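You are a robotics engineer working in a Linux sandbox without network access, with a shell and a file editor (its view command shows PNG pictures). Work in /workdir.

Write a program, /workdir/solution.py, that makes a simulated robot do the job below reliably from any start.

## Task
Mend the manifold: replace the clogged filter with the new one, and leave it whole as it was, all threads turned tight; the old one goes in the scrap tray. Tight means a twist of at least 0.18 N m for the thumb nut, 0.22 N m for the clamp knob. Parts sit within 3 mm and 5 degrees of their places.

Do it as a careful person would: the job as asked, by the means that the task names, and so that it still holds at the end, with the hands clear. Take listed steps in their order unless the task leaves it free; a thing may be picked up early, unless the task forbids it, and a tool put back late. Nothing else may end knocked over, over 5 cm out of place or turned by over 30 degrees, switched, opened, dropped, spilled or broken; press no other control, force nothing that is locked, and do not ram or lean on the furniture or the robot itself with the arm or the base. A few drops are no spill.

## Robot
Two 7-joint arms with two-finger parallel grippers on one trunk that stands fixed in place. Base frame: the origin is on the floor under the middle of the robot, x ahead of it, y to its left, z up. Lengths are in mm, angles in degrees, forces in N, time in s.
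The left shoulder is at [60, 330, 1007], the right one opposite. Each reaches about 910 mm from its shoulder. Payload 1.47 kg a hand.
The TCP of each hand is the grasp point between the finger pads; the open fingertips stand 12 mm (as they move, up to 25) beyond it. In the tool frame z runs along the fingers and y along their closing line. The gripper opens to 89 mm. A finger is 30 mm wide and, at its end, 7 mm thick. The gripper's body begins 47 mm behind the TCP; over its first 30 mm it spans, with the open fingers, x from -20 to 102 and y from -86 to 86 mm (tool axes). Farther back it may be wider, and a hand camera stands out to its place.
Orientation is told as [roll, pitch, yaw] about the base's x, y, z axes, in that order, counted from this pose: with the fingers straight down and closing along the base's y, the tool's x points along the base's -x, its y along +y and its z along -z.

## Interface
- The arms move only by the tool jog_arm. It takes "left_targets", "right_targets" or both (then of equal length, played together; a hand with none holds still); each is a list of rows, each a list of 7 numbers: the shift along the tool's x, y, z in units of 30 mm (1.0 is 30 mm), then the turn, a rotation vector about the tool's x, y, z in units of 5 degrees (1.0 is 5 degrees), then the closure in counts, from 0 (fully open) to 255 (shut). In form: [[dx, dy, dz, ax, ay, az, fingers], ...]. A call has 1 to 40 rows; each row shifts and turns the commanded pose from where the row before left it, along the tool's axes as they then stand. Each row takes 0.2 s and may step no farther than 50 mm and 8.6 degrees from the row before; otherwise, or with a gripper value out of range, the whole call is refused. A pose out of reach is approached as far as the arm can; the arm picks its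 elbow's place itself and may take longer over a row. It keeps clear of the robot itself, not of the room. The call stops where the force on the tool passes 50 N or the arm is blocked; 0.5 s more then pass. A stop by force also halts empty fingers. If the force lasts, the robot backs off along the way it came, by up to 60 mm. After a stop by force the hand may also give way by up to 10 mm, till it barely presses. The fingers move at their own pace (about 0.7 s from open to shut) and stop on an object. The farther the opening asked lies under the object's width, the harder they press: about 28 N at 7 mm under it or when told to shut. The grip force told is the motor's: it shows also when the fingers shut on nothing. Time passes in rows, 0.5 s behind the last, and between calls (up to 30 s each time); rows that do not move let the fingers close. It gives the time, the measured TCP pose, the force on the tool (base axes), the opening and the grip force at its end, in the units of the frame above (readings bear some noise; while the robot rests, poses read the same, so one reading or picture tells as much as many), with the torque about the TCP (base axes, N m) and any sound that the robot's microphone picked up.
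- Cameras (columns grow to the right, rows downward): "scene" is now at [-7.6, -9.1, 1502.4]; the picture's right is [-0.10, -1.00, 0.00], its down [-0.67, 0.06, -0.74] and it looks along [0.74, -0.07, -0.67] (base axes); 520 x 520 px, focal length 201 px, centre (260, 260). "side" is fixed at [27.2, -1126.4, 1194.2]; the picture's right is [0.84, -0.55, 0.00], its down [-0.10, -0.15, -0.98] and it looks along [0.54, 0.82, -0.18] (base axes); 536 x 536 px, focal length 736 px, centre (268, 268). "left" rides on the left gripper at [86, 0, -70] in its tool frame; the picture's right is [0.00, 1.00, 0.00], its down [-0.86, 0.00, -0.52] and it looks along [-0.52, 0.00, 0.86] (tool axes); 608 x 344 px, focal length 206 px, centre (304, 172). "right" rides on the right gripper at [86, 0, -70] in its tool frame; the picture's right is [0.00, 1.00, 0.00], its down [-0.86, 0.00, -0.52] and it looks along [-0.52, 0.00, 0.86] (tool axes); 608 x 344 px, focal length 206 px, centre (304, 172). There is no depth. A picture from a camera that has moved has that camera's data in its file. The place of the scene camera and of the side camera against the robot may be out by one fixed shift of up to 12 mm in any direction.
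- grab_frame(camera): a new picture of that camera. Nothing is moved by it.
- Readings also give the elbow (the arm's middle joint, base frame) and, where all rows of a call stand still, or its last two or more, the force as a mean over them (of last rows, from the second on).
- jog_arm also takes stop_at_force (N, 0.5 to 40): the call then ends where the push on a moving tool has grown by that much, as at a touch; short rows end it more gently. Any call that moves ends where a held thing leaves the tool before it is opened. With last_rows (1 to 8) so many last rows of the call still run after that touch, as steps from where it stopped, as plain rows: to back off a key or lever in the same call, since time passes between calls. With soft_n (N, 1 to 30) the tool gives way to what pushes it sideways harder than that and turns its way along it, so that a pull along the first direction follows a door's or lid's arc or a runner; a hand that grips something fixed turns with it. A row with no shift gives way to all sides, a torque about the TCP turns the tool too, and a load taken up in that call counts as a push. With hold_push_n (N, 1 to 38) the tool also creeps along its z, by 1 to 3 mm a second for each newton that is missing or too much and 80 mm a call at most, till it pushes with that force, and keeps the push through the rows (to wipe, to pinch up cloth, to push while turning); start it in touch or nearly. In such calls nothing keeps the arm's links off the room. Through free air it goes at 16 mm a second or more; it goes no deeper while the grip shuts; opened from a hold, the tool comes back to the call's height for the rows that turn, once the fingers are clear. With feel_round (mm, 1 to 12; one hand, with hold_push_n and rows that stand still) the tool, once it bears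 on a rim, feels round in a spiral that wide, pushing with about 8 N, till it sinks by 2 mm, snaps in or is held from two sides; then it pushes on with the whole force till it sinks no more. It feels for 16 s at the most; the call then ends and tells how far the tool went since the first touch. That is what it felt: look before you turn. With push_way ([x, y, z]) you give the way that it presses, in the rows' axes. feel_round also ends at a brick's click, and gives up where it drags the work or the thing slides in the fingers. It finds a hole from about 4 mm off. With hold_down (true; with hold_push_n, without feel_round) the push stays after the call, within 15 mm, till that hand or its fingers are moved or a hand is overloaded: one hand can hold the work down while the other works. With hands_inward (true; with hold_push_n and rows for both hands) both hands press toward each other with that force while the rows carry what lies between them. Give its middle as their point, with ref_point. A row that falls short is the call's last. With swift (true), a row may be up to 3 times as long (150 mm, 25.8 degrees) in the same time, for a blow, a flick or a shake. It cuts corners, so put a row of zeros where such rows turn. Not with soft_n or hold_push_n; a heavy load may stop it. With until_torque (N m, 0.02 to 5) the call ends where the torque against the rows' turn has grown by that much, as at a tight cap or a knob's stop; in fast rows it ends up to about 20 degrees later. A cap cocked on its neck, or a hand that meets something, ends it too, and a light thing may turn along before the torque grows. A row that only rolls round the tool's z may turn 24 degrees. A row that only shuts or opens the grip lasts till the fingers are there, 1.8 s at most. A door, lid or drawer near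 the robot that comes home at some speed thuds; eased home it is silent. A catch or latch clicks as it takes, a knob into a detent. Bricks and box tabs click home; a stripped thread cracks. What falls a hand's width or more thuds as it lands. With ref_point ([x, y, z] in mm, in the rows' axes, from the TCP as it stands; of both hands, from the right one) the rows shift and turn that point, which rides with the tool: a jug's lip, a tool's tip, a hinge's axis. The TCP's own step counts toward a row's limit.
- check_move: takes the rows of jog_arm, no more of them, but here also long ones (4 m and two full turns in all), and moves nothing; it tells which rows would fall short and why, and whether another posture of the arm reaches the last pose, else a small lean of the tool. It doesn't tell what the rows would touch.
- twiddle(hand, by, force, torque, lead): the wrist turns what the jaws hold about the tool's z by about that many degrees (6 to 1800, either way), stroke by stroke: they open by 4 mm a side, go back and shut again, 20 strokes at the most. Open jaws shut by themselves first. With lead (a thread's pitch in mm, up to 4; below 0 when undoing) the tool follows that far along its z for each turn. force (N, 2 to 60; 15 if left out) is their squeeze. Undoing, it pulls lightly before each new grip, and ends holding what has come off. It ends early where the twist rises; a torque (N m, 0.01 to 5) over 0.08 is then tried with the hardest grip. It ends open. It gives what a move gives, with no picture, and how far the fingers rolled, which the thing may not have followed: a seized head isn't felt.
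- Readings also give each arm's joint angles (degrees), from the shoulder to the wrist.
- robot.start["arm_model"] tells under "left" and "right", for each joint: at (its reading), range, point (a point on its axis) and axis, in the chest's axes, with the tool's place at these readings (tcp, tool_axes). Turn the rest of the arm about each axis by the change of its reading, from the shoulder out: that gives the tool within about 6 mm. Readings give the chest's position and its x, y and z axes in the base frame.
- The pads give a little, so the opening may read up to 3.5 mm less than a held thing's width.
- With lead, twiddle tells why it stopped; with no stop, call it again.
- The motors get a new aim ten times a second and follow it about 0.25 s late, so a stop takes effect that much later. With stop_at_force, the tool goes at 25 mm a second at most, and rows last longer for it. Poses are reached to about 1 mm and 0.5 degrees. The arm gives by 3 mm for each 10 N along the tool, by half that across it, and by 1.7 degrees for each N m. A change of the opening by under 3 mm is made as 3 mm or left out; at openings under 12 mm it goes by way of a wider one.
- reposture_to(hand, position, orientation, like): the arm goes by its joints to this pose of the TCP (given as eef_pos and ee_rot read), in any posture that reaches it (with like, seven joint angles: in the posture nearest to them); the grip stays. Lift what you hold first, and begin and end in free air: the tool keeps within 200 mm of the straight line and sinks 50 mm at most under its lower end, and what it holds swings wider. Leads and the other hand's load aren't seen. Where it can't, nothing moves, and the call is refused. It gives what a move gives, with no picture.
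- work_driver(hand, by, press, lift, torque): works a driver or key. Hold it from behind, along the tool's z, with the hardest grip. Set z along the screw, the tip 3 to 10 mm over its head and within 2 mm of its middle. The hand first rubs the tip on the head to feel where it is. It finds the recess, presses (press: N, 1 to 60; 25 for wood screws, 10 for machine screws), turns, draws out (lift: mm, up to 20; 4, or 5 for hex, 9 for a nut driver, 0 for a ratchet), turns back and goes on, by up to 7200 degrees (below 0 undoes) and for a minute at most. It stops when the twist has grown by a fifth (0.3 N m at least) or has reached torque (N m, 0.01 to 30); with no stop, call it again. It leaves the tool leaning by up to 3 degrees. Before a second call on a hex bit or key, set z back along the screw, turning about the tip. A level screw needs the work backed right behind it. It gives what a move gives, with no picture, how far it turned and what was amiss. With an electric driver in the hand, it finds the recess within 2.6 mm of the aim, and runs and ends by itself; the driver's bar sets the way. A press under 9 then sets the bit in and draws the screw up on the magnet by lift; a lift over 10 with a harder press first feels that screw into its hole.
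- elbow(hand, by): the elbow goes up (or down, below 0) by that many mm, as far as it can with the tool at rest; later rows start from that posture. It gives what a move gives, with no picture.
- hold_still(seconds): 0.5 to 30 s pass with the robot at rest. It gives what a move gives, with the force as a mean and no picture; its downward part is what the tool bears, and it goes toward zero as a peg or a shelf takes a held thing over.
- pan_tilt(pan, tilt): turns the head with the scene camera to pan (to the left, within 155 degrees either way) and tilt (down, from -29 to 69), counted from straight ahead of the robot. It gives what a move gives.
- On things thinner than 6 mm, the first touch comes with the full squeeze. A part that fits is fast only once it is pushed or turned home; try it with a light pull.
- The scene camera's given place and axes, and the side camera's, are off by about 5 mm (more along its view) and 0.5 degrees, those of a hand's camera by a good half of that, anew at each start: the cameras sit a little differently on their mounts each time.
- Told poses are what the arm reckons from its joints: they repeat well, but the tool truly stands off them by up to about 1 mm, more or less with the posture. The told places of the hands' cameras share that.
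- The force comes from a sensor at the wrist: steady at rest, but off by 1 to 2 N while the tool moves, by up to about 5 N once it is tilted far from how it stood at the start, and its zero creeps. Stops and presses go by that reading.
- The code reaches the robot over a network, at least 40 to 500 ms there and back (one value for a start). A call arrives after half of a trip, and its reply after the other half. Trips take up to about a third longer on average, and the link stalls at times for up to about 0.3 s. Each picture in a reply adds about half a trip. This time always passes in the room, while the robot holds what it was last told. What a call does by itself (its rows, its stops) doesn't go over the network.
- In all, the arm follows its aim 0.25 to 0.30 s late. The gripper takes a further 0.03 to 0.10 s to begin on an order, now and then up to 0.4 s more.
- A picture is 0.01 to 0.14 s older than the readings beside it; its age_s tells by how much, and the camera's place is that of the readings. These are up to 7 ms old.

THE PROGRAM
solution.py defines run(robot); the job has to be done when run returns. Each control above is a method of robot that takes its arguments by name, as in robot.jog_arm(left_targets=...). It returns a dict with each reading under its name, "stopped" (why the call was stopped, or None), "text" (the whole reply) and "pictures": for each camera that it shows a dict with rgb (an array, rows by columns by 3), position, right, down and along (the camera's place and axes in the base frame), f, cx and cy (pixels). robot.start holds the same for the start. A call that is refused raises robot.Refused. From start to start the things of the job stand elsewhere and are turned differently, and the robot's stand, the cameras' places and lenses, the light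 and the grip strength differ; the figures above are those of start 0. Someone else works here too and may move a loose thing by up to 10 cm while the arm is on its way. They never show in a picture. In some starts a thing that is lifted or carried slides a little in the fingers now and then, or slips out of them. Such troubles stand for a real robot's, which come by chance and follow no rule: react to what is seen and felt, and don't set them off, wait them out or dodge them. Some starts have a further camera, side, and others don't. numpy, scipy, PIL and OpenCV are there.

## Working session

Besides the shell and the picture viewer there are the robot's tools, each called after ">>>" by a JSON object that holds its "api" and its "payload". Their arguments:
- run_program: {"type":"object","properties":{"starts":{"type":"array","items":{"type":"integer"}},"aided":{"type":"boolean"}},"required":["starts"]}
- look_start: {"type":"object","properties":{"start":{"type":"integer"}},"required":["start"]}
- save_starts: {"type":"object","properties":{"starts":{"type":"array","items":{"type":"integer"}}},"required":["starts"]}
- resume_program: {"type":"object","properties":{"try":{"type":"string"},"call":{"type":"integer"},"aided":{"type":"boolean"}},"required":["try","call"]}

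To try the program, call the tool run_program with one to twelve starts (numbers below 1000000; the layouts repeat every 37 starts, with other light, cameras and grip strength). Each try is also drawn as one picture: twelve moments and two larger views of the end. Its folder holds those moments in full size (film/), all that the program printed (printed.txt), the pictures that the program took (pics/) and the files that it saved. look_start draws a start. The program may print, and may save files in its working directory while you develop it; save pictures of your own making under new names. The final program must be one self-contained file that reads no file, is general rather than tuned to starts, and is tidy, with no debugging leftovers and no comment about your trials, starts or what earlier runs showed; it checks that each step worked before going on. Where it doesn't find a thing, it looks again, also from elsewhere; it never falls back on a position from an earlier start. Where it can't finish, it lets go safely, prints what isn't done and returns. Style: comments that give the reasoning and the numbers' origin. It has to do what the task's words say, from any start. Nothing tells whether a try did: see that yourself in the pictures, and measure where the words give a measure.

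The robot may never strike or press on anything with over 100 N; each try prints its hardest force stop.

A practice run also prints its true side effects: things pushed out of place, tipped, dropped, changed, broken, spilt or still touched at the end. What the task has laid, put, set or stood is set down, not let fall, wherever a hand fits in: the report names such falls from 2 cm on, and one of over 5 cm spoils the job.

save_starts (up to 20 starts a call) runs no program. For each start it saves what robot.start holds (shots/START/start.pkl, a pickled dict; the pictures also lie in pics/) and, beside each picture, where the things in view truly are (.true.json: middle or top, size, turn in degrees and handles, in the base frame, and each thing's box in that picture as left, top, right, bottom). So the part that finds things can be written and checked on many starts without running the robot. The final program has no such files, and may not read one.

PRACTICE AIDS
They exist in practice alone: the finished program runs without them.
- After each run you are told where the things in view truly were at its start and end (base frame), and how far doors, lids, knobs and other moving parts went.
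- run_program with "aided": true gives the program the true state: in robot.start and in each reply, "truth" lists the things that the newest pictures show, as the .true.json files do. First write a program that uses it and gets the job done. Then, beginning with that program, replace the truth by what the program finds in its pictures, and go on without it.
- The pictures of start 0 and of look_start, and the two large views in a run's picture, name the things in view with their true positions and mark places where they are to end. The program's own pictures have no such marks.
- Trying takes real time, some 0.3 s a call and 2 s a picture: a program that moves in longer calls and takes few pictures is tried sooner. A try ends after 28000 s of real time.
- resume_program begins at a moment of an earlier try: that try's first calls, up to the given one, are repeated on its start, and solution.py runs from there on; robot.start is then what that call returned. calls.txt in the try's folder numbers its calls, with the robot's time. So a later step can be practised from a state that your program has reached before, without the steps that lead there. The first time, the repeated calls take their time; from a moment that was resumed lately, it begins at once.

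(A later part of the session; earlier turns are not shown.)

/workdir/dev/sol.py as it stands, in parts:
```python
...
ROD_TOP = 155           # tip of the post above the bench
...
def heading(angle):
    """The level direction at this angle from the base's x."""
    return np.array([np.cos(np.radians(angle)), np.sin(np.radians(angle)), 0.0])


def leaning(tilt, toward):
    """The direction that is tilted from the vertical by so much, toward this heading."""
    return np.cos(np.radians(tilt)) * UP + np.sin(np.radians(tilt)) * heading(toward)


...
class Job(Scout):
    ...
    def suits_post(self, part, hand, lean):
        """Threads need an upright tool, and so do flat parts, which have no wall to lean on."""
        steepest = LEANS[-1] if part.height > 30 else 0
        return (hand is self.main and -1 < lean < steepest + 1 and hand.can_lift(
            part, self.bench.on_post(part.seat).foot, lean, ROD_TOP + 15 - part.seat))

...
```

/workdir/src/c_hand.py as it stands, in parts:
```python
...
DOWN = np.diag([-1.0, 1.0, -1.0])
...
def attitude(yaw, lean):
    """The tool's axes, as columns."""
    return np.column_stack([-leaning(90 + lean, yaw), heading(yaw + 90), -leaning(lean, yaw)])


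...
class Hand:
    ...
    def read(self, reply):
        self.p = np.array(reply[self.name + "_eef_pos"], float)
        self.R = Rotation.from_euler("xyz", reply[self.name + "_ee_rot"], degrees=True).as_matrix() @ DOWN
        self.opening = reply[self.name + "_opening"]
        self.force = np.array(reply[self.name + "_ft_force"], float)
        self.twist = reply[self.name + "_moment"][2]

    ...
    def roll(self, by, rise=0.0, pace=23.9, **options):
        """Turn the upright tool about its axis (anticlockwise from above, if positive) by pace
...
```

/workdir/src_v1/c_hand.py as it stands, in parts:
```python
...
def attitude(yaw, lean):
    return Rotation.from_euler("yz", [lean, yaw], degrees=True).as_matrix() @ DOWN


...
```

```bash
            ends.append(Place(place.foot + part.height * place.axis, -place.axis))
        best, least = None, np.inf
        for hand, lean, bearing, place in product(self.hands, range(LEAST_LEAN, MOST_LEAN, 10), BEARINGS, ends):
            grasp = hand.grasping(part, place, bearing, lean)
            axis = place.axis @ attitude(grasp.yaw, lean)
            # The fingers must close across the part's axis, to within 15 degrees.
            if abs(axis[1]) > 0.26 or not (hand.reaches(grasp) and hand.reaches(raised(grasp, 50))):
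                continue
            tilt, lean_to_put = way_to_put(part, upright_at(axis))
            # In order of weight: room for the fingers, getting the part upright, a grip that
            # need not be changed, one that has not failed yet, and an easy posture.
            cost = (3 * tilt + 120 * (not suits(part, hand, upright_at(axis)))
                    + 80 * sum(other is hand and sweep(grasp, pose) < 50 for other, pose in self.missed)
                    + (lean ** 2 + lean_to_put ** 2) / 60 + abs(bearing - 180) / 30
                    + apart(hand.shoulder, grasp.p) / 200)
            if cost < least:
                room = self.bench.working_room(hand, grasp, opening, part)
                cost += 25 * max(6 - room, 0) + max(15 - room, 0)
            if cost < least:
                best, least = (hand, bearing, lean, place), cost
        if best is None:
            raise Trouble(f"the {part.name} is out of reach")
        return best

    def measure(self, hand, part, bearing, lean):
        """The exact place of a part that stands on the bench, or None if it is not there.

        A picture tells precisely where a part is across the view, but less so along it. So
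        take two from close by, a quarter turn apart, and trust each where it is good."""
        last = self.bench.loose[part]
        sideways = sorted(BEARINGS, key=lambda other: abs(abs(other - bearing) - 90))[:8]
        weights, weighted = np.zeros((2, 2)), np.zeros(2)
        for bearings, leans in ((sideways, LEANS), ([bearing], [lean])):
            view = self.view_of([hand], last.foot + part.height * UP, 36 + abs(lean) / 2, bearings, leans)
            if view:
                likeness, place = match(view, part, last, 8)
                if likeness < SEEN:
                    return None
                across = unit(np.cross(UP, last.foot - view.eye))[:2]
                weight = np.outer(across, across) + 0.05 * np.eye(2)
                weights, weighted = weights + weight, weighted + weight @ place.foot[:2]
        if weights.any():
            self.bench.note(part, Place(np.append(np.linalg.solve(weights, weighted), last.foot[2]), UP))
        return self.bench.loose[part]

    def pick(self, part, suits):
        """Take a loose part, with a grip that suits if there is one; gives the hand, or None."""
        bench, opening = self.bench, 2 * part.radius + 20
        hand, bearing, lean, place = self.best_grasp(part, suits, opening)
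        self.missed.append((hand, hand.grasping(part, place, bearing, lean)))
        hand.open_to(opening)
        stood = bench.is_stood(part)
        place = self.measure(hand, part, bearing, lean) if stood else place
        if place is None:
            return None
        grasp = hand.grasping(part, place, bearing, lean)
        above = bench.clear_above(hand, hand.above(grasp, 8 + (part.bite if stood else 2 * part.radius)), 6)
        self.travel(hand, above)
        if hand.go(raised(grasp, 5), pace=3, touch=6):
            # A fallen part's height is known to 3 mm only, so feel for what it lies on.
            if not hand.go(raised(grasp, 0 if stood else -3), pace=0.8, touch=3):
                hand.go(raised(hand.pose, fingertip(2 * part.radius) - fingertip(opening) + 0.5))
                place = place._replace(foot=place.foot + (hand.p[2] - grasp.p[2]) * UP)
            if hand.grip(part, place):
                self.missed.pop()
                return self.lift(hand)
        hand.open_to(opening)
        hand.go(above)
        return None

    def take_off(self, part, suits):
        """Take the top part off the post; gives the hand, or None."""
        hand, place = self.main, self.bench.place_of(part)
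        leans = [lean for lean in LEANS if self.suits_post(part, hand, lean)]
        if not leans:
            raise Trouble("the manifold is out of reach")
        lean = min(leans, key=lambda lean: not suits(part, hand, lean))
        grasp = hand.grasping(part, place, 180 - STROKE / 2 * hand.side * (part in TIGHT), lean)
        above = hand.above(grasp, self.rise_over_post(part, lean))
        self.travel(hand, above)
        hand.open_to(2 * part.radius + 14)
        if (hand.go(raised(grasp, 2), pace=4, touch=6) and hand.go(grasp)
                and (self.unscrew(hand, part) if part in TIGHT else hand.grip(part, place))):
            return self.lift(hand)
        hand.open_to(2 * part.radius + 14)
        hand.go(above)
        return None

    def rise_over_post(self, part, lean):
        """From the grasp of a part on the post to 8 mm above everything there."""
        return max(ROD_TOP - self.bench.stack[part] - part.height, 0) + part.bite + 8 + lean / 3

    def lift(self, hand):
        """Raise the part that has just been gripped off the bench, or off the post."""
        part, place = hand.held.part, hand.held_place()
        self.bench.forget(part)
        self.seen_when_taken = self.seen_in_hand(hand.look())
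        threaded = apart(middle(part, place), self.bench.post) < part.radius + 5
        rise = self.bench.level + (ROD_TOP + 12 if threaded else CARRY) - lowest(part, place)
        if not hand.go(hand.above(hand.pose, max(rise, 15)), pace=5, touch=15):
            raise Mishap(f"the {part.name} is caught")
        self.check_grip(hand)
        return hand

    def seen_in_hand(self, view):
        """How far above its reckoned place the held part shows; not a number if it does not."""
        place = view.hand.held_place()
        likeness, seen = match(view, view.hand.held.part, place, 12, place.axis[None])
        return (seen.foot - place.foot) @ place.axis if likeness > 0.3 else np.nan

    def check_grip(self, hand):
        """Look whether the part has slid down in the fingers, and allow for that."""
        view = hand.look()
        slide = self.seen_in_hand(view) - self.seen_when_taken
        if abs(slide) > 1.5:            # two pictures of an unmoved part agree to about 1 mm
            hand.held = hand.held._replace(foot=hand.held.foot + slide * attitude(0, hand.held.lean)[2])
        self.notice(view)
        return view

    # Threads

    def comes_up(self, hand, unloaded):
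        """Pull lightly at the held part; True if it follows, else the pull is let off again."""
        low = hand.pose._replace(p=np.append(hand.pose.p[:2], hand.p[2]))
        # The arm gives 3 mm to 10 N, so a part on its thread holds 4 mm back with about 10 N.
        hand.go(raised(low, 4), bound=True)
        if hand.p[2] - low.p[2] > 2 and unloaded - hand.force[2] < 3:
            return True
        hand.go(low, bound=True)
        return False

    def unscrew(self, hand, part):
        """Undo a thread stroke by stroke; True with the part free in the hand."""
        start, first = hand.pose, self.bench.stack[part]
        for stroke in range(int(3 * THREAD / ADVANCE)):
            height = max(min(first + ADVANCE * stroke, landing(part) + 1), first)
            hand.go(raised(start, height - first))
            unloaded = hand.force[2]
            if not hand.grip(part, self.bench.on_post(height)):
                return False
            hand.roll(STROKE, ADVANCE)
            if height > landing(part) - 2 and self.comes_up(hand, unloaded):
                return True
            hand.open_to(2 * part.radius + 12)
            hand.roll(-STROKE)
        raise Trouble(f"the {part.name} does not come off its thread")

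    def screw_tight(self, hand, part):
        """Run the held part down its thread and tighten it; False if the thread does not take."""
        first, unloaded, zero = hand.pose.yaw, hand.force[2], hand.twist
        twists, small_steps = [0], 0
        for stroke in range(int(2 * THREAD / ADVANCE)):
            sunk = min(ADVANCE * (stroke + 1), THREAD)
            # The first strokes press 1 mm (3 N) ahead so that the thread takes. The last go at
            # 40 degrees a second, and so overrun a stop by 10 degrees, or about 0.07 N m.
            sink, pace = ADVANCE + (stroke < 2), 23.9 if sunk < THREAD - 1 else 8
            while (left := hand.pose.yaw - first + STROKE) > 1 and len(twists) < 200:
                if small_steps:
                    free = hand.roll(-min(left, 3 if twists[-1] < 0.2 else 1.5))
                else:
                    free = hand.roll(-left, -sink * left / STROKE, pace, until_torque=0.1)
                twists.append(hand.twist - zero)
                # The wrist reads to 0.03 N m, so go on to nearly four times that over what is
                # asked. If weak fingers slip before, many readings in a row over it will do.
                if twists[-1] > TIGHT[part] + 0.11 or min(twists[-25:]) > TIGHT[part]:
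                    return True
                small_steps = 3 if not free or twists[-1] > 0.06 else max(small_steps - 1, 0)
            if stroke == 1 and self.comes_up(hand, unloaded):
                return False
            hand.open_to(2 * part.radius + 12)
            hand.roll(first - hand.pose.yaw)
            place = self.bench.on_post(landing(part) - sunk)
            hand.go(hand.grasping(part, place, 180, 0)._replace(yaw=first))
            unloaded, zero = hand.force[2], hand.twist
            if not hand.grip(part, place):
                raise Dropped(hand, part, place)
        raise Trouble(f"the {part.name} does not come tight")

    # Putting

    def carry(self, hand, goal):
        """Carry the held part to the goal. It has to be high only next to the post, so on
        its way to or from there it passes a low point just clear of the manifold."""
        post = self.bench.post
        for near, far in ((hand.pose, goal), (goal, hand.pose)):
            if apart(near.p, post) < 40 and apart(far.p, post) > 140:
                spot = post + min(apart(far.p, post), 160) * unit((far.p - post) * [1, 1, 0])
                low = raised(hand.touching_down(spot, near.yaw, near.lean), CARRY)
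                if hand.reaches(low):
                    self.travel(hand, self.bench.clear_above(hand, low, 10))
        self.travel(hand, goal)

    def pose_to_put(self, hand, spot, lean, yaw):
        """The pose, nearest to this yaw, in which the held part has room to come down on the
        spot; None if that is out of reach."""
        yaws = sorted((hand.yaw_for(spot, bearing) for bearing in BEARINGS), key=lambda other: abs(other - yaw))
        poses = (hand.touching_down(spot, other, lean) for other in yaws)
        return max((pose for pose in poses if hand.reaches(pose) and hand.reaches(raised(pose, 60))),
                   key=lambda pose: min(self.bench.working_room(hand, pose, hand.opening + 20, None), 15),
                   default=None)

    def free_spot(self, hand, suits):
        """Where and in which pose to put the held part, so that a grip that suits can take it."""
        part = hand.held.part
        tilt, lean = way_to_put(part, hand.held.lean)
        # A part that takes another turn to stand is laid near the shoulder and in line with
        # it, where the wrist can lean farthest.
        pull = 3 if tilt else 0.5
        for spot in self.bench.free_spots(part, lambda spots: apart(spots, hand.p)
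                                          + pull * apart(spots, hand.shoulder)):
            if hand.can_lift(part, spot, lean, 60) and any(
                    other.can_lift(part, spot, way, 120) and suits(part, other, way)
                    for other, way in product(self.hands, LEANS)):
                pose = self.pose_to_put(hand, spot, lean, hand.yaw_for(spot, 180) if tilt else hand.pose.yaw)
                if pose:
                    return spot, pose
        raise Trouble(f"there is no room to put the {part.name} down")

    def set_down(self, hand, spot):
        """Let the held part down on the spot; True if it touched within 7 mm of that level."""
        start, pose = hand.pose, hand.touching_down(spot, hand.pose.yaw, hand.pose.lean)
        if (hand.go(raised(pose, 7), pace=5, touch=6)
                and not hand.go(raised(pose, -7), pace=0.8, touch=3)):
            self.leave(hand, hand.held.part, hand.held_place())
            return True
        hand.go(start, pace=10)
        self.check_grip(hand)
        return False

    def leave(self, hand, part, place):
        """Open the fingers and rise from a part that was last held at this place."""
        self.bench.presume(part, place)
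        hand.let_go(part, part.bite + 25)

    def release(self, hand):
        """Let the held part straight down onto whatever is under it, and leave it there."""
        hand.take_stock()
        height = lowest(hand.held.part, hand.held_place()) - self.bench.level
        hand.go(raised(hand.pose, -height - 15), pace=2, touch=4, bound=True)
        self.leave(hand, hand.held.part, hand.held_place())

    def park(self, hand, suits):
        """Put the held part on the bench; True if it is then seen standing there."""
        part = hand.held.part
        for _ in range(4):
            spot, pose = self.free_spot(hand, suits)
            self.carry(hand, self.bench.clear_above(hand, raised(pose, CARRY), 10))
            self.check_grip(hand)
            if self.bench.gap(spot[None]) > part.radius + 10 and self.set_down(hand, spot):
                return part in self.notice(hand.look())
        raise Mishap(f"could not stand the {part.name} on the bench")

    def put_in_tray(self, hand):
        """Stand the held part in the tray, after looking whether that has been moved."""
        bench, part, height = self.bench, hand.held.part, CARRY + 3
        for _ in range(5):
            pose = self.pose_to_put(hand, bench.tray, hand.held.lean, hand.pose.yaw)
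            if pose is None:
                return False
            self.carry(hand, hand.above(pose, height))
            xs, ys = (np.arange(-240, 240, 3.0) + c for c in bench.tray[:2])
            tray = find_tray([self.check_grip(hand)], xs, ys, bench.level)
            if tray is None:
                height += 60            # look again from higher up
                continue
            moved, bench.tray, height = apart(tray, bench.tray), tray, CARRY + 3
            # The tray leaves the fingers 25 mm to spare each way.
            if moved < 15 and self.set_down(hand, np.append(hand.held_place().foot[:2], tray[2])):
                return self.find(hand.look(), part, 60) and bench.in_tray(part)
        return False

    def thread_on(self, hand, yaw):
        """Feel the held part down the post; True once it is seated, or screwed tight."""
        bench, part, height = self.bench, hand.held.part, ROD_TOP + 3
        for offsets in SEARCH:
            self.check_grip(hand)
            for offset in offsets:
                hand.go(hand.carrying(bench.on_post(height).foot + offset, yaw))
                hand.go(hand.carrying(bench.on_post(landing(part) - 6).foot + offset, yaw),
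                        pace=1.0 if height - landing(part) < 60 else 1.5, touch=5, bound=True)
                height = hand.held_place().foot[2] - bench.level
                if height < landing(part) + 2 and (part not in TIGHT or self.screw_tight(hand, part)):
                    return True
                height += 2.5
                hand.go(raised(hand.pose, 2.5), bound=True)
        return False

    def put_on_post(self, hand):
        """Bring the held part onto the post; True if it is then seen on its seat."""
        bench, part = self.bench, hand.held.part
        yaw = hand.yaw_for(bench.post, 180 + STROKE / 2 * hand.side * (part in TIGHT))
        self.carry(hand, hand.carrying(bench.on_post(ROD_TOP + 15).foot, yaw))
        if not self.thread_on(hand, yaw):
            self.lift(hand)
            return False
        bench.stack[part] = part.seat
        hand.let_go(part, self.rise_over_post(part, hand.pose.lean))
        likeness, place = match(hand.look(), part, bench.place_of(part), 12, UP[None])
        if likeness < 0.45 or place.foot[2] > bench.level + part.seat + 3:
            self.locate(part)
        return bench.stack.get(part) == part.seat

    # The whole

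    def bring(self, part, suits, put):
        """Take a part from wherever it is and put it; without put, stand it on the bench.
        Taken askew, or with a grip that does not suit, it is stood up and taken anew."""
        bench, lost, self.missed = self.bench, False, []
        for _ in range(12):
            try:
                if not lost and part in bench.loose:
                    lost = not self.sight(self.nearest(bench.loose[part].foot), part)
                if lost:
                    self.locate(part)
                    if put == self.put_in_tray and bench.in_tray(part):
                        return
                lost, exact = True, part in bench.stack or bench.is_stood(part)
                hand = self.take_off(part, suits) if part in bench.stack else self.pick(part, suits)
                if hand and put and exact and suits(part, hand, hand.held.lean) and put(hand):
                    return
                if hand and hand.held and self.park(hand, suits):
                    if not put:
                        return
                    lost = False
            except Dropped as dropped:
                print(f"Note: {dropped}.")
                self.leave(dropped.hand, part, dropped.place)
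            except Mishap as mishap:
                print(f"Note: {mishap}.")
                lost = True
                for hand in self.hands:
                    if hand.held:
                        self.release(hand)
        raise Trouble(f"could not handle the {part.name}")

    def steps(self):
        """The job's steps in their order, as (words, method, arguments)."""
        return [("find the things on the bench", self.survey, ()),
                *((f"take off the {part.name}", self.bring, (part, self.suits_post, None))
                  for part in COVERS),
                ("put the clogged filter in the scrap tray", self.bring,
                 (OLD_FILTER, self.suits_tray, self.put_in_tray)),
                *((f"fit the {part.name}", self.bring, (part, self.suits_post, self.put_on_post))
                  for part in (NEW_FILTER, *COVERS[::-1]))]

    def withdraw(self, hand):
        """Put down whatever the hand still holds, and draw it clear of the bench."""
        if self.bench:
            if hand.held:
                self.release(hand)
            self.send_home(hand)


def run(robot):
    job = Job(robot)
    steps = job.steps()
    try:
        while steps:
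            _, method, arguments = steps[0]
            method(*arguments)
            steps.pop(0)
    except (Trouble, robot.Refused) as trouble:
        print(f"Stopped: {trouble}.")
        print("Not done: " + "; ".join(words for words, _, _ in steps) + ".")
    for hand in job.hands:
        try:
            job.withdraw(hand)
        except (Trouble, robot.Refused) as trouble:
            print(f"The {hand.name} hand is not drawn back: {trouble}.")
E
cat > dev/build.sh <<'E'
#!/bin/bash
cd /workdir
cat src/*.py > dev/sol.py
if [ "$1" = final ]; then cp dev/sol.py solution.py; else cat dev/sol.py dev/hook.py $1 > solution.py; fi
python3 -c "exec(open('solution.py').read())" && wc -l dev/sol.py
E
python3 - <<'E'
p='/workdir/dev/hook.py'; s=open(p).read()
s=s.replace('if owner is Job: _log("> " + head)','if owner is not Hand: _log("> " + head)')
s=s.replace('if owner is not Job or r is not None or extra: _log(("< " + name if owner is Job else head)','if owner is Hand or r is not None or extra: _log(("< " + name if owner is not Hand else head)')
s=s.replace('w {h.opening}"','w {h.opening} g {_T.get(h.name)}"')
s=s.replace('''            if k == "grab_frame":''','''            for _h in ("left", "right"): _T[_h] = rep.get(_h + "_finger_force")
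            if k == "grab_frame":''')
a=s.index('for _n in [n for n in vars(Job)'); b=s.index('_init = View.__init__')
s=s[:a]+'''for _n in [n for n in vars(Job) if not n.startswith("_") and n not in ("suits_post", "suits_tray", "rise_over_post", "pose_to_put", "steps", "seen_in_hand")]: _wrap(Job, _n)
for _n in ("sight", "examine"): _wrap(Scout, _n)
_wrap(Scout, "locate", lambda j, p: f"{'stack' if p in j.bench.stack else 'loose'} middle {_fmt(middle(p, j.bench.place_of(p)))} axis {_fmt(j.bench.place_of(p).axis)}")
_wrap(Scout, "calibrate", lambda j, h: f"post {_fmt(j.bench.post)} cam {_fmt(h.camera_error)}")
_wrap(Scout, "survey", lambda j: f"post {_fmt(j.bench.post)} tray {_fmt(j.bench.tray)} leaflet {_fmt(j.bench.leaflet)} edge {_fmt(j.bench.edge)}")
_fit = fit
def fit(views, part, centre, span, level):
    _T["quiet"] = True
    try: r = _fit(views, part, centre, span, level)
    finally: _T["quiet"] = False
    _log(f"  fit {_fmt(views)} {part.name} from {_fmt(centre)}: {r[0]:.2f} middle {_fmt(middle(part, r[1]))} axis {_fmt(r[1].axis)}")
    return r
'''+s[b:]
s=s.replace('post=None if _T["job"].post is None else _T["job"].post.copy()','post=None if _T["job"].bench is None else _T["job"].bench.post.copy()')
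s=s.replace('''    r = _match(view, part, place, span, directions)
''','''    r = _match(view, part, place, span, directions)
    if _T.get("quiet"): return r
''')
s=s.replace('''if r[0] > 0.45 or span < 13 and "notice" not in str(_T["stack"]) and _T["stack"][-1].split(":")[0] != "sight":''','''if (r[0] > 0.45 and (span != 8 or _T["stack"][-1].split(":")[0] not in ("check_grip", "park") or np.linalg.norm(r[1].foot - place.foot) > 6)) or len(directions) == 1 or _T["stack"][-1].startswith("measure"):''')
open(p,'w').write(s)
E
chmod +x dev/build.sh; dev/build.sh; python3 - <<'E'
exec(open('/workdir/dev/sol.py').read())
for y,l in ((30,20),(-200,-25),(100,60)):
    print(np.abs(attitude(y,l)-Rotation.from_euler("yz", [l, y], degrees=True).as_matrix() @ DOWN).max())
import timeit
print(timeit.timeit(lambda: attitude(30,20),number=2000)/2000, timeit.timeit(lambda: Rotation.from_euler("yz", [20, 30], degrees=True).as_matrix() @ DOWN,number=2000)/2000)
import glob,json
S=set()
for d in glob.glob('/workdir/shots/*'):
    for f in glob.glob(d+'/pics/*.true.json')+glob.glob(d+'/*.true.json'):
        T=json.load(open(f)); T=T if isinstance(T,list) else T.get('things',[])
        for t in T:
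            if t['name']=='clamp knob': S.add(tuple(t['centre'][:2]))
print(sorted(S))
E
```

```text
1458 dev/sol.py
2.220446049250313e-16
1.1102230246251565e-16
3.3306690738754696e-16
2.3442994500328497e-05 9.93689999995695e-06
[(640.0, -150.0), (640.0, -100.0), (640.0, -50.0), (640.0, 0.0), (640.0, 50.0), (690.0, -150.0), (690.0, -100.0), (690.0, -50.0), (690.0, 50.0)]
```

```bash
cd /workdir; python3 - <<'E'
p='src/c_hand.py'; s=open(p).read()
s=s.replace('''    return np.column_stack([-leaning(90 + lean, yaw), heading(yaw + 90), -leaning(lean, yaw)])
''','''    return Rotation.from_euler("yz", [lean, yaw], degrees=True).as_matrix() @ DOWN
''')
open(p,'w').write(s)
p='src/f_job.py'; s=open(p).read()
s=s.replace("lean, ROD_TOP + 15 - part.seat))","lean, ROD_TOP + 10 - part.seat))")
open(p,'w').write(s)
E
dev/build.sh; wc -l src/*; python3 -m pyflakes dev/sol.py 2>&1 | head
```

```text
1458 dev/sol.py
  134 src/a_head.py
  288 src/b_vision.py
  263 src/c_hand.py
  153 src/d_bench.py
  211 src/e_scout.py
  409 src/f_job.py
 1458 total
python3.13: No module named pyflakes
```

>>> {"api": "run_program", "payload": {"starts": [0,19,22,23], "aided": true}}

```text
start 0: the program ran to its end; ended at 997 s after 535 calls; force stops 0; side effects: none; picture: runs/016_start0/film.png
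truly, at the start (base frame, mm): bowl seal middle [690.0, -100.0, 782.0], turned -90.0 degrees; new filter middle [576.0, -181.0, 770.0], turned -146.0 degrees; filter bowl middle [690.0, -100.0, 831.0], turned -90.0 degrees; fiber washer middle [690.0, -100.0, 880.0], turned -90.0 degrees; clamp knob middle [690.0, -100.0, 894.0], turned -90.0 degrees; scrap top [745.0, 180.0, 744.0], turned -55.0 degrees
truly, at the end (base frame, mm): bowl seal middle [690.0, -100.0, 782.0], turned -90.0 degrees; new filter middle [690.0, -100.0, 818.0], turned -157.0 degrees; end disc middle [690.0, -100.0, 851.0], turned -75.0 degrees; filter bowl middle [690.0, -100.0, 831.0], turned -105.0 degrees; fiber washer middle [690.0, -100.0, 880.0], turned -75.0 degrees; clamp knob middle [690.0, -100.0, 894.0], turned -70.0 degrees; clogged filter middle [750.0, 179.0, 774.0], turned -88.0 degrees; scrap top [745.0, 180.0, 744.0], turned -55.0 degrees
t 997.4 calls 535 views 77 cpu 14

start 19: the program ran to its end; ended at 992 s after 542 calls; force stops 0; side effects: none; picture: runs/016_start19/film.png
truly, at the start (base frame, mm): bowl seal middle [690.0, -150.0, 782.0], turned -90.0 degrees; new filter middle [873.0, -347.0, 770.0], turned -64.0 degrees; filter bowl middle [690.0, -150.0, 831.0], turned -90.0 degrees; fiber washer middle [690.0, -150.0, 880.0], turned -90.0 degrees; clamp knob middle [690.0, -150.0, 894.0], turned -90.0 degrees; scrap top [639.0, 157.0, 744.0], turned -106.0 degrees
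truly, at the end (base frame, mm): bowl seal middle [690.0, -150.0, 782.0], turned -90.0 degrees; new filter middle [691.0, -150.0, 818.0], turned -77.0 degrees; filter bowl middle [691.0, -150.0, 831.0], turned -105.0 degrees; fiber washer middle [690.0, -150.0, 880.0], turned -76.0 degrees; clamp knob middle [690.0, -150.0, 894.0], turned -64.0 degrees; clogged filter middle [631.0, 152.0, 774.0], turned -96.0 degrees; scrap top [639.0, 157.0, 744.0], turned -106.0 degrees; scrap tray middle [639.0, 157.0, 755.0], turned -106.0 degrees
t 992.1 calls 542 views 80 cpu 15

start 22: the program ran to its end; ended at 1046 s after 630 calls; force stops 0; side effects: none; picture: runs/016_start22/film.png
truly, at the start (base frame, mm): bowl seal middle [640.0, -150.0, 782.0], turned -90.0 degrees; new filter middle [628.0, -438.0, 770.0], turned -77.0 degrees; filter bowl middle [640.0, -150.0, 831.0], turned -90.0 degrees; fiber washer middle [640.0, -150.0, 880.0], turned -90.0 degrees; clamp knob middle [640.0, -150.0, 894.0], turned -90.0 degrees; scrap top [649.0, 105.0, 744.0], turned -55.0 degrees
truly, at the end (base frame, mm): bowl seal middle [640.0, -150.0, 782.0], turned -90.0 degrees; new filter middle [640.0, -150.0, 818.0], turned -68.0 degrees; filter bowl middle [640.0, -150.0, 831.0], turned -105.0 degrees; fiber washer middle [640.0, -150.0, 880.0], turned -74.0 degrees; clamp knob middle [640.0, -150.0, 894.0], turned -61.0 degrees; clogged filter middle [652.0, 106.0, 774.0], turned -86.0 degrees; scrap top [649.0, 105.0, 744.0], turned -55.0 degrees
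t 1046.0 calls 630 views 77 cpu 15

start 23: the program ran to its end; ended at 756 s after 416 calls; force stops 0; side effects: none; picture: runs/016_start23/film.png
truly, at the start (base frame, mm): bowl seal middle [640.0, -50.0, 782.0], turned -90.0 degrees; new filter middle [629.0, -226.0, 770.0], turned 176.0 degrees; filter bowl middle [640.0, -50.0, 831.0], turned -90.0 degrees; fiber washer middle [640.0, -50.0, 880.0], turned -90.0 degrees; clamp knob middle [640.0, -50.0, 894.0], turned -90.0 degrees; scrap top [688.0, 294.0, 744.0], turned -53.0 degrees
truly, at the end (base frame, mm): bowl seal middle [640.0, -50.0, 782.0], turned -90.0 degrees; filter core middle [640.0, -50.0, 818.0], turned -90.0 degrees; new filter middle [629.0, -226.0, 770.0], turned 176.0 degrees; end disc middle [730.0, -450.0, 743.0], turned -95.0 degrees; filter bowl middle [580.0, -471.0, 787.0], turned -86.0 degrees; fiber washer middle [580.0, -320.0, 742.0], turned -99.0 degrees; thumb nut middle [670.0, -320.0, 745.0], turned 75.0 degrees; clamp knob middle [580.0, 90.0, 752.0], turned 178.0 degrees; clogged filter middle [560.0, -159.0, 770.0], turned -97.0 degrees; scrap top [688.0, 294.0, 744.0], turned -53.0 degrees; scrap tray middle [688.0, 294.0, 755.0], turned -53.0 degrees
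Stopped: could not handle the clogged filter.
Not done: put the clogged filter in the scrap tray; fit the new filter; fit the end disc; fit the thumb nut; fit the filter bowl; fit the fiber washer; fit the clamp knob.
t 755.8 calls 416 views 67 cpu 28
```

```bash
cd /workdir; awk '/bring\(clogged/{c=1} c' runs/016_start23/trace.txt | cut -c1-190 | head -70; grep -c "roll(" runs/016_start*/trace.txt
```

```text
  425.2 #238 > bring(clogged filter,fn,fn)
  425.2 #238  > take_off(clogged filter,fn)
  427.6 #239   go(right,([730.30 -450.10 939.21],-160.10,0.20),pace=35) = True err [-0.10 1.10 0.09] z 939.3 yaw -160 F [0.40 0.50 0.80] M -0.010 w 45.4 g 0.0
  430.8 #240   go(right,([639.83 -49.79 939.21],-154.21,0),pace=35) = True err [-0.23 0.89 -0.81] z 938.4 yaw -154 F [0.30 0.50 0.80] M -0.010 w 45.4 g 0.0
  431.9 #241   go(right,([639.83 -49.79 927.97],-154.21,0),pace=35) = True err [0.27 -0.71 0.13] z 928.1 yaw -154 F [0.30 0.50 1.00] M -0.010 w 45.4 g 0.1
  437.9 #243   go(right,([639.83 -49.79 854.97],-154.21,0),pace=4,touch=6) = True err [0.27 -0.71 0.53] z 855.5 yaw -154 F [0.20 0.50 0.80] M 0.000 w 41.6 g 0.0
  439.0 #244   go(right,([639.83 -49.79 852.97],-154.21,0)) = True err [-0.23 0.39 0.13] z 853.1 yaw -154 F [0.40 0.40 0.80] M -0.010 w 41.6 g 0.0
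  440.6 #245   grip(right,clogged filter,([639.83 -49.79 788.21],[0.00 0.00 1.00])) = True err [-0.23 0.29 0.13] z 853.1 yaw -154 F [0.20 0.50 0.90] M -0.010 w 28.5 g 27.1
  440.6 #245   > lift(right)
  440.6 #246    view31 right
  440.6 #246      match view31 clogged filter 0.67 at [639.63 -49.49 789.98] axis [0.00 0.00 1.00] moved [0.00 0.00 1.77]
  446.5 #247    go(right,([639.83 -49.79 972.00],-154.21,0),pace=5,touch=15) = True err [0.07 -0.31 1.00] z 973.0 yaw -154 F [0.20 0.40 0.40] M 0.000 w 28.5 g 27.6
  446.5 #247    > check_grip(right)
  446.5 #248       TRUTH clogged filter [640.0, -50.0, 938.0] tilt 0
  446.5 #248     view32 right
  446.5 #248       match view32 clogged filter 0.80 at [639.93 -50.09 909.20] axis [0.00 0.00 1.00] moved [0.00 0.00 1.09]
  446.5 #248       match view32 filter bowl 0.52 at [581.47 -469.12 740.21] axis [0.00 0.00 1.00] moved [-2.17 -6.03 0.00]
  446.5 #248    < check_grip = view32 
  446.5 #248   < lift = right 
  446.5 #248  < take_off = right 
  446.5 #248  > park(right,fn)
  446.5 #248   > free_spot(right,fn)
  446.5 #248   < free_spot = ([559.83 -159.79 740.21],([559.70 -159.84 805.10],-161.19,0.00)) 
  446.5 #248   > carry(right,([559.70 -159.84 845.10],-161.19,0.00))
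  448.1 #249    go(right,([639.83 -49.79 975.10],-154.21,0),pace=35) = True err [-0.13 0.79 0.70] z 975.8 yaw -154 F [0.10 0.40 0.50] M -0.010 w 28.5 g 27.7
  449.9 #250    go(right,([559.70 -159.84 975.10],-161.19,0.00),pace=35) = True err [-0.20 -0.76 0.20] z 975.3 yaw -161 F [0.10 0.40 0.50] M -0.010 w 28.5 g 27.6
  451.5 #251    go(right,([559.70 -159.84 845.10],-161.19,0.00),pace=35) = True err [-0.30 0.34 0.20] z 845.3 yaw -161 F [0.10 0.40 0.60] M 0.010 w 28.5 g 27.5
  451.5 #251   > check_grip(right)
  451.5 #252      TRUTH clogged filter [560.0, -160.0, 810.0] tilt 0
  451.5 #252    view33 right
  451.5 #252      match view33 clogged filter 0.80 at [559.78 -159.49 781.60] axis [-0.00 0.00 1.00] moved [-0.00 0.00 1.19]
  451.5 #252   < check_grip = view33 
  451.5 #252   > set_down(right,[559.83 -159.79 740.21])
  454.1 #253    go(right,([559.70 -159.84 812.10],-161.19,0.00),pace=5,touch=6) = True err [0.00 -0.06 0.40] z 812.5 yaw -161 F [0.10 0.40 0.80] M -0.010 w 28.5 g 27.5
  457.4 #254    go(right,([559.70 -159.84 798.10],-161.19,0.00),pace=0.80,touch=3) = False err [0.00 0.00 0.00] z 805.2 yaw -161 F [0.10 0.40 1.10] M -0.010 w 28.5 g 27.4
  457.4 #254    > leave(right,clogged filter,([560.32 -159.03 740.31],[0.00 0.00 1.00]))
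  460.3 #256     go(right,([560.40 -159.00 850.20],-161.30,-0.20),pace=10) = True err [-0.30 -0.60 -0.30] z 849.9 yaw -161 F [0.00 0.40 0.80] M -0.010 w 42.2 g 0.0
  460.3 #256   < set_down = True 
  460.3 #257     TRUTH clogged filter [560.0, -159.0, 770.0] tilt 0
  460.3 #257   view34 right
  460.3 #257  < park = True 
  460.3 #257  > sight((right,left),clogged filter)
  462.1 #258   go(right,([534.99 -167.80 917.93],-161.15,10),pace=35) = True err [-0.79 -0.50 -0.03] z 917.9 yaw -161 F [0.00 0.20 0.60] M -0.010 w 42.2 g 0.2
  462.1 #259   view35 right
  462.1 #259     match view35 filter bowl 0.82 at [580.19 -471.27 740.21] axis [0.00 0.00 1.00] moved [0.55 -0.18 0.00]
  462.1 #259     match view35 clamp knob 0.83 at [581.21 93.24 740.21] axis [0.00 0.00 1.00] moved [-0.48 1.86 0.00]
  462.1 #259     match view35 end disc 0.88 at [731.65 -450.26 740.21] axis [0.00 0.00 1.00] moved [-0.35 -0.29 0.00]
  462.1 #259     match view35 new filter 0.86 at [630.11 -226.21 740.21] axis [0.00 0.00 1.00] moved [0.60 0.81 0.00]
  462.1 #259     match view35 fiber washer 0.79 at [581.19 -320.16 740.21] axis [0.00 0.00 1.00] moved [0.81 0.40 0.00]
  462.1 #259     match view35 thumb nut 0.87 at [671.13 -319.72 740.21] axis [0.00 0.00 1.00] moved [0.35 1.06 0.00]
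  462.1 #259     match view35 clogged filter 0.76 at [560.45 -158.92 740.21] axis [0.00 0.00 1.00] moved [0.81 0.46 0.00]
  462.1 #259  < sight = True 
  462.1 #259  > pick(clogged filter,fn)
  462.1 #259   > best_grasp(clogged filter,fn,48)
  462.1 #259   < best_grasp = (left,180,0,([560.45 -158.92 740.21],[0.00 0.00 1.00])) 
  463.4 #260   > measure(left,clogged filter,180,0)
  466.1 #261    go(right,([450.00 -400.00 1051.80],-180.00,0.00),pace=35) = True err [0.20 -0.70 0.50] z 1052.3 yaw -180 F [0.00 0.40 0.50] M -0.010 w 42.2 g 0.0
  470.7 #262    go(left,([560.45 -158.92 874.21],45.67,0),pace=35) = True err [-1.45 -1.38 0.79] z 875.0 yaw 46 F [0.20 -0.10 0.20] M -0.010 w 47.7 g 0.1
  471.9 #263    go(left,([560.45 -158.92 836.21],45.67,0),pace=35) = True err [-0.75 0.32 -0.21] z 836.0 yaw 46 F [0.10 0.10 0.10] M 0.000 w 47.7 g 0.1
  471.9 #264    view36 left
  471.9 #264      match view36 clogged filter 0.28 at [562.80 -167.01 740.21] axis [0.00 0.00 1.00] moved [2.35 -8.09 0.00]
  471.9 #264  > locate(clogged filter)
  474.4 #266   > examine(clogged filter,[560.45 -158.92 770.21])
  475.7 #267    go(left,([560.45 -158.92 874.21],45.67,0),pace=35) = True err [-0.55 -0.28 0.19] z 874.4 yaw 46 F [0.00 0.00 0.40] M 0.000 w 69.4 g 0.0
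  480.3 #268    go(left,([450.00 400.00 1051.80],180.00,0.00),pace=35) = True err [1.00 0.50 -0.30] z 1051.5 yaw 180 F [0.00 0.20 0.10] M -0.010 w 69.4 g 0.1
  483.2 #269    go(right,([529.03 -143.51 874.21],-116.13,0),pace=35) = True err [0.87 0.71 0.09] z 874.3 yaw -116 F [0.50 0.20 0.80] M 0.000 w 69.1 g 0.2
  484.2 #270    go(right,([529.03 -143.51 845.21],-116.13,0),pace=35) = True err [0.17 -0.49 -0.11] z 845.1 yaw -116 F [0.20 0.30 0.70] M 0.000 w 69.1 g 0.0
  484.2 #271    view37 right
  487.7 #272    go(right,([545.04 -190.34 845.21],-206.13,0),pace=35) = True err [0.76 -0.36 -0.51] z 844.7 yaw -206 F [0.20 0.30 0.70] M -0.010 w 69.1 g 0.1
  487.7 #273    view38 right
runs/016_start0/trace.txt:91
runs/016_start19/trace.txt:89
runs/016_start22/trace.txt:190
runs/016_start23/trace.txt:34
```

```bash
cd /workdir; for s in 0 19 22; do echo == $s; grep -B4 "< screw_tight" runs/016_start$s/trace.txt | cut -c1-160; done; grep -h "grip(" runs/016_start*/trace.txt | grep -o " g [0-9.]*" | sort | uniq -c | sort -k3 -n | tail -40 | tr '\n' ' '
```

```text
== 0
  711.9 #384     roll(right,-3) = True err [-0.20 0.40 0.20] z 880.7 yaw -271 F [-1.20 -1.10 1.60] M 0.280 w 25.2 g 26.1
  713.0 #385     roll(right,-1.50) = True err [-0.20 0.40 0.20] z 880.7 yaw -272 F [-1.30 -0.70 1.80] M 0.280 w 25.2 g 26.3
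  714.1 #386     roll(right,-1.50) = True err [-0.20 0.40 0.20] z 880.7 yaw -274 F [0.70 -0.40 1.20] M 0.280 w 25.2 g 26.2
  715.1 #387     roll(right,-1.50) = True err [-0.20 0.50 0.10] z 880.6 yaw -275 F [-1.20 -0.90 2.00] M 0.340 w 25.2 g 26.8
  715.1 #387    < screw_tight = True 
--
  987.0 #528     roll(right,-1.50) = True err [-0.22 0.20 -0.10] z 915.2 yaw -47 F [2.00 0.10 1.10] M 0.290 w 37.6 g 27.4
  988.1 #529     roll(right,-1.50) = True err [-0.22 0.30 -0.10] z 915.2 yaw -49 F [0.50 -0.70 1.30] M 0.340 w 37.6 g 27.5
  989.2 #530     roll(right,-1.50) = True err [-0.22 0.30 -0.10] z 915.2 yaw -50 F [-2.30 -1.90 3.20] M 0.340 w 37.6 g 27.4
  990.3 #531     roll(right,-1.50) = True err [-0.22 0.30 -0.10] z 915.2 yaw -52 F [1.90 -0.60 1.10] M 0.400 w 37.6 g 27.1
  990.3 #531    < screw_tight = True 
== 19
  711.2 #389     roll(right,-3) = True err [0.00 0.10 0.00] z 881.5 yaw -263 F [0.40 0.10 0.00] M 0.230 w 25.2 g 27.3
  712.3 #390     roll(right,-1.50) = True err [0.00 0.10 0.00] z 881.5 yaw -264 F [1.00 0.20 0.30] M 0.190 w 25.2 g 27.3
  713.4 #391     roll(right,-3) = True err [0.00 0.00 0.00] z 881.5 yaw -267 F [-1.60 -0.50 0.80] M 0.260 w 25.2 g 27.8
  714.5 #392     roll(right,-1.50) = True err [0.00 0.10 0.00] z 881.5 yaw -269 F [1.20 0.20 -0.10] M 0.300 w 25.2 g 27.9
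  714.5 #392    < screw_tight = True 
--
  981.9 #535     roll(right,-1.50) = True err [0.38 -0.23 0.50] z 917.0 yaw -50 F [0.20 -0.40 0.00] M 0.230 w 37.2 g 27.1
  983.0 #536     roll(right,-1.50) = True err [0.38 -0.23 0.50] z 917.0 yaw -51 F [-2.00 -0.80 1.30] M 0.270 w 37.2 g 27.5
  984.1 #537     roll(right,-1.50) = True err [0.38 -0.23 0.40] z 916.9 yaw -53 F [-0.10 0.30 0.00] M 0.320 w 37.2 g 26.8
  985.1 #538     roll(right,-1.50) = True err [0.28 -0.33 0.40] z 916.9 yaw -54 F [2.30 1.10 0.00] M 0.360 w 37.2 g 27.5
  985.1 #538    < screw_tight = True 
== 22
  795.9 #486     roll(right,269.60) = True err [0.30 0.30 -0.20] z 882.7 yaw -28 F [0.40 0.20 0.10] M -0.010 w 38.4 g 0.1
  796.9 #487     go(right,([639.92 -149.37 882.37],-27.80,0)) = True err [-0.32 -0.13 0.23] z 882.6 yaw -28 F [0.40 -0.10 -0.10] M -0.010 w 38.4 g 0.1
  798.5 #488     grip(right,thumb nut,([639.92 -149.37 855.52],[0.00 0.00 1.00])) = True err [-0.02 0.27 0.23] z 882.6 yaw -28 F [1.90 1.20 -0.20] M 0.060 w 25.
  799.5 #489     roll(right,-3) = True err [-0.12 0.27 0.23] z 882.6 yaw -31 F [1.20 0.10 0.20] M 0.290 w 25.6 g 28.0
  799.5 #489    < screw_tight = True 
--
 1036.1 #623     roll(right,-1.50) = True err [0.28 0.17 1.02] z 918.6 yaw -46 F [1.40 1.10 2.20] M 0.250 w 37.2 g 27.5
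 1037.1 #624     roll(right,-1.50) = True err [0.28 0.17 1.02] z 918.6 yaw -47 F [0.40 -0.20 3.50] M 0.220 w 37.2 g 27.5
 1038.2 #625     roll(right,-1.50) = True err [0.28 0.17 1.02] z 918.6 yaw -49 F [-0.70 0.30 3.00] M 0.250 w 37.2 g 27.0
 1039.2 #626     roll(right,-1.50) = True err [0.28 0.17 1.02] z 918.6 yaw -50 F [2.00 0.50 2.40] M 0.350 w 37.2 g 27.8
 1039.2 #626    < screw_tight = True 
      2  g 22.0       2  g 22.1       4  g 22.2       6  g 22.3       2  g 22.4       1  g 22.5       2  g 22.6       3  g 22.8       1  g 22.9       3  g 23.4       1  g 23.5       1  g 23.9       1  g 24.1       1  g 24.2       1  g 26.7       7  g 27.0      11  g 27.1      19  g 27.2      10  g 27.3      11  g 27.4      12  g 27.5      23  g 27.6      14  g 27.7       6  g 27.8       5  g 27.9       4  g 28.0 
```

```bash
cd /workdir; awk '/bring\(clogged/{c=1} c' runs/016_start23/trace.txt | grep -v " go(" | cut -c1-190 | sed -n 45,130p; grep "calibrate" runs/016_start23/trace.txt; grep -n "match view[0-9]* clamp" runs/016_start23/trace.txt | sed -n 1,14p | cut -c1-170
```

```text
  471.9 #264      match view36 clogged filter 0.28 at [562.80 -167.01 740.21] axis [0.00 0.00 1.00] moved [2.35 -8.09 0.00]
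  471.9 #264  > locate(clogged filter)
  474.4 #266   > examine(clogged filter,[560.45 -158.92 770.21])
  484.2 #271    view37 right
  487.7 #273    view38 right
  487.7 #273      fit (view37,view38) clogged filter from [560.45 -158.92 770.21]: 0.82 middle [560.42 -160.28 770.21] axis [0.00 0.00 1.00]
  487.7 #273      match view37 clogged filter 0.00 at [639.83 -49.79 784.84] axis [0.00 0.00 1.00] moved [0.00 0.00 -56.87]
  487.7 #273      match view38 clogged filter 0.05 at [639.83 -49.79 792.43] axis [0.00 0.00 1.00] moved [0.00 0.00 -49.27]
  487.7 #273   < examine = (0.82,([560.42 -160.28 740.21],[0.00 0.00 1.00])) 
  487.7 #273  < locate = None loose middle [560.42 -160.28 770.21] axis [0.00 0.00 1.00]
  487.7 #273  > pick(clogged filter,fn)
  487.7 #273   > best_grasp(clogged filter,fn,48)
  487.7 #273   < best_grasp = (left,150,0,([560.42 -160.28 740.21],[0.00 0.00 1.00])) 
  490.7 #274   > measure(left,clogged filter,150,0)
  500.3 #279    view39 left
  500.3 #279      match view39 clogged filter 0.28 at [555.89 -153.86 740.21] axis [0.00 0.00 1.00] moved [-4.53 6.43 0.00]
  500.3 #279  > locate(clogged filter)
  502.4 #281   > examine(clogged filter,[560.42 -160.28 770.21])
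  512.1 #286    view40 right
  515.5 #288    view41 right
  515.5 #288      fit (view40,view41) clogged filter from [560.42 -160.28 770.21]: 0.81 middle [560.30 -160.07 770.21] axis [0.00 0.00 1.00]
  515.5 #288      match view40 clogged filter 0.00 at [639.83 -49.79 784.84] axis [0.00 0.00 1.00] moved [0.00 0.00 -56.87]
  515.5 #288      match view41 clogged filter 0.05 at [639.83 -49.79 792.73] axis [0.00 0.00 1.00] moved [0.00 0.00 -48.98]
  515.5 #288   < examine = (0.81,([560.30 -160.07 740.21],[0.00 0.00 1.00])) 
  515.5 #288  < locate = None loose middle [560.30 -160.07 770.21] axis [0.00 0.00 1.00]
  515.5 #288  > pick(clogged filter,fn)
  515.5 #288   > best_grasp(clogged filter,fn,48)
  515.5 #288   < best_grasp = (left,210,0,([560.30 -160.07 740.21],[0.00 0.00 1.00])) 
  518.4 #289   > measure(left,clogged filter,210,0)
  528.0 #294    view42 left
  528.0 #294      match view42 clogged filter 0.28 at [566.74 -167.28 740.21] axis [0.00 0.00 1.00] moved [6.44 -7.21 0.00]
  528.0 #294  > locate(clogged filter)
  530.0 #296   > examine(clogged filter,[560.30 -160.07 770.21])
  539.7 #301    view43 right
  543.1 #303    view44 right
  543.1 #303      fit (view43,view44) clogged filter from [560.30 -160.07 770.21]: 0.80 middle [560.26 -160.39 770.21] axis [0.00 0.00 1.00]
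  543.1 #303      match view43 clogged filter 0.00 at [639.83 -49.79 784.84] axis [0.00 0.00 1.00] moved [0.00 0.00 -56.87]
  543.1 #303      match view44 clogged filter 0.06 at [639.83 -49.79 792.63] axis [0.00 0.00 1.00] moved [0.00 0.00 -49.08]
  543.1 #303   < examine = (0.80,([560.26 -160.39 740.21],[0.00 0.00 1.00])) 
  543.1 #303  < locate = None loose middle [560.26 -160.39 770.21] axis [0.00 0.00 1.00]
  543.1 #303  > pick(clogged filter,fn)
  543.1 #303   > best_grasp(clogged filter,fn,48)
  543.1 #303   < best_grasp = (left,120,0,([560.26 -160.39 740.21],[0.00 0.00 1.00])) 
  546.4 #304   > measure(left,clogged filter,120,0)
  556.0 #309    view45 left
  556.0 #309      match view45 clogged filter 0.38 at [563.49 -152.98 740.21] axis [0.00 0.00 1.00] moved [3.23 7.41 0.00]
  556.0 #309  > locate(clogged filter)
  558.1 #311   > examine(clogged filter,[560.26 -160.39 770.21])
  568.0 #316    view46 right
  571.4 #318    view47 right
  571.4 #318      fit (view46,view47) clogged filter from [560.26 -160.39 770.21]: 0.81 middle [560.29 -160.22 770.21] axis [0.00 0.00 1.00]
  571.4 #318      match view46 clogged filter 0.00 at [639.83 -49.79 784.84] axis [0.00 0.00 1.00] moved [0.00 0.00 -56.87]
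  571.4 #318      match view47 clogged filter 0.06 at [639.83 -49.79 793.68] axis [0.00 0.00 1.00] moved [0.00 0.00 -48.03]
  571.4 #318   < examine = (0.81,([560.29 -160.22 740.21],[0.00 0.00 1.00])) 
  571.4 #318  < locate = None loose middle [560.29 -160.22 770.21] axis [0.00 0.00 1.00]
  571.4 #318  > pick(clogged filter,fn)
  571.4 #318   > best_grasp(clogged filter,fn,48)
  571.4 #318   < best_grasp = (left,240,0,([560.29 -160.22 740.21],[0.00 0.00 1.00])) 
  574.6 #319   > measure(left,clogged filter,240,0)
  584.3 #324    view48 left
  584.3 #324      match view48 clogged filter 0.25 at [568.25 -161.22 740.21] axis [0.00 0.00 1.00] moved [7.97 -1.00 0.00]
  584.3 #324  > locate(clogged filter)
  586.4 #326   > examine(clogged filter,[560.29 -160.22 770.21])
  596.3 #331    view49 right
  599.8 #333    view50 right
  599.8 #333      fit (view49,view50) clogged filter from [560.29 -160.22 770.21]: 0.84 middle [560.05 -160.06 770.21] axis [0.00 0.00 1.00]
  599.8 #333      match view49 clogged filter 0.00 at [639.83 -49.79 784.84] axis [0.00 0.00 1.00] moved [0.00 0.00 -56.87]
  599.8 #333      match view50 clogged filter 0.06 at [639.83 -49.79 793.35] axis [0.00 0.00 1.00] moved [0.00 0.00 -48.36]
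  599.8 #333   < examine = (0.84,([560.05 -160.06 740.21],[0.00 0.00 1.00])) 
  599.8 #333  < locate = None loose middle [560.05 -160.06 770.21] axis [0.00 0.00 1.00]
  599.8 #333  > pick(clogged filter,fn)
  599.8 #333   > best_grasp(clogged filter,fn,48)
  599.8 #333   < best_grasp = (left,90,0,([560.05 -160.06 740.21],[0.00 0.00 1.00])) 
  602.8 #334   > measure(left,clogged filter,90,0)
  612.3 #339    view51 left
  612.3 #339      match view51 clogged filter 0.28 at [566.88 -155.35 740.21] axis [0.00 0.00 1.00] moved [6.84 4.71 0.00]
  612.3 #339  > locate(clogged filter)
  614.6 #341   > examine(clogged filter,[560.05 -160.06 770.21])
  624.2 #346    view52 right
  627.6 #348    view53 right
  627.6 #348      fit (view52,view53) clogged filter from [560.05 -160.06 770.21]: 0.80 middle [560.12 -160.04 770.21] axis [0.00 0.00 1.00]
  627.6 #348      match view52 clogged filter 0.00 at [639.83 -49.79 784.84] axis [0.00 0.00 1.00] moved [0.00 0.00 -56.87]
  627.6 #348      match view53 clogged filter 0.06 at [639.83 -49.79 792.99] axis [0.00 0.00 1.00] moved [0.00 0.00 -48.72]
  627.6 #348   < examine = (0.80,([560.12 -160.04 740.21],[0.00 0.00 1.00])) 
  627.6 #348  < locate = None loose middle [560.12 -160.04 770.21] axis [0.00 0.00 1.00]
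  627.6 #348  > pick(clogged filter,fn)
   16.9 #8    > calibrate(right)
   53.0 #31   < calibrate = None post [639.83 -49.79 740.21] cam [2.02 -0.91 -5.61 0.36 -0.09 -0.24]
   53.0 #31   > calibrate(left)
   66.7 #40   < calibrate = None post [639.83 -49.79 740.21] cam [-10.94 0.75 42.49 -2.21 0.01 2.46]
16:   16.9 #8      match view0 clamp knob 0.59 at [638.08 -51.16 882.00] axis [0.00 0.00 1.00] moved [-17.92 -1.16 0.00]
17:   16.9 #8      match view1 clamp knob 0.73 at [640.39 -51.63 882.00] axis [0.00 0.00 1.00] moved [-0.61 1.37 0.00]
25:   26.3 #14      match view3 clamp knob 0.90 at [636.74 -48.23 882.10] axis [0.00 0.00 1.00] moved [0.00 1.31 0.00]
28:   28.0 #16      match view4 clamp knob 0.52 at [637.23 -49.81 880.78] axis [0.00 0.00 1.00] moved [0.62 -0.37 0.00]
32:   33.5 #19      match view5 clamp knob 0.92 at [641.62 -46.73 880.36] axis [0.00 0.00 1.00] moved [4.59 3.25 0.00]
37:   39.9 #23      match view6 clamp knob 0.90 at [639.73 -49.66 881.08] axis [0.00 0.00 1.00] moved [-0.32 0.32 0.00]
42:   46.3 #27      match view7 clamp knob 0.91 at [639.77 -49.41 881.49] axis [0.00 0.00 1.00] moved [-0.11 0.54 0.00]
54:   65.1 #38      match view9 clamp knob 0.78 at [635.02 -36.31 882.21] axis [0.00 0.00 1.00] moved [-4.82 13.48 0.00]
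116:  174.4 #94       match view11 clamp knob 0.85 at [639.78 -49.74 895.35] axis [-0.00 -0.00 1.00] moved [-0.00 -0.00 0.35]
121:  176.0 #96        match view12 clamp knob 0.88 at [639.86 -49.59 910.37] axis [-0.00 -0.00 1.00] moved [-0.00 -0.00 0.16]
135:  181.0 #100      match view13 clamp knob 0.90 at [579.11 90.22 780.74] axis [0.00 -0.00 1.00] moved [0.00 -0.00 0.63]
414:  462.1 #259     match view35 clamp knob 0.83 at [581.21 93.24 740.21] axis [0.00 0.00 1.00] moved [-0.48 1.86 0.00]
```

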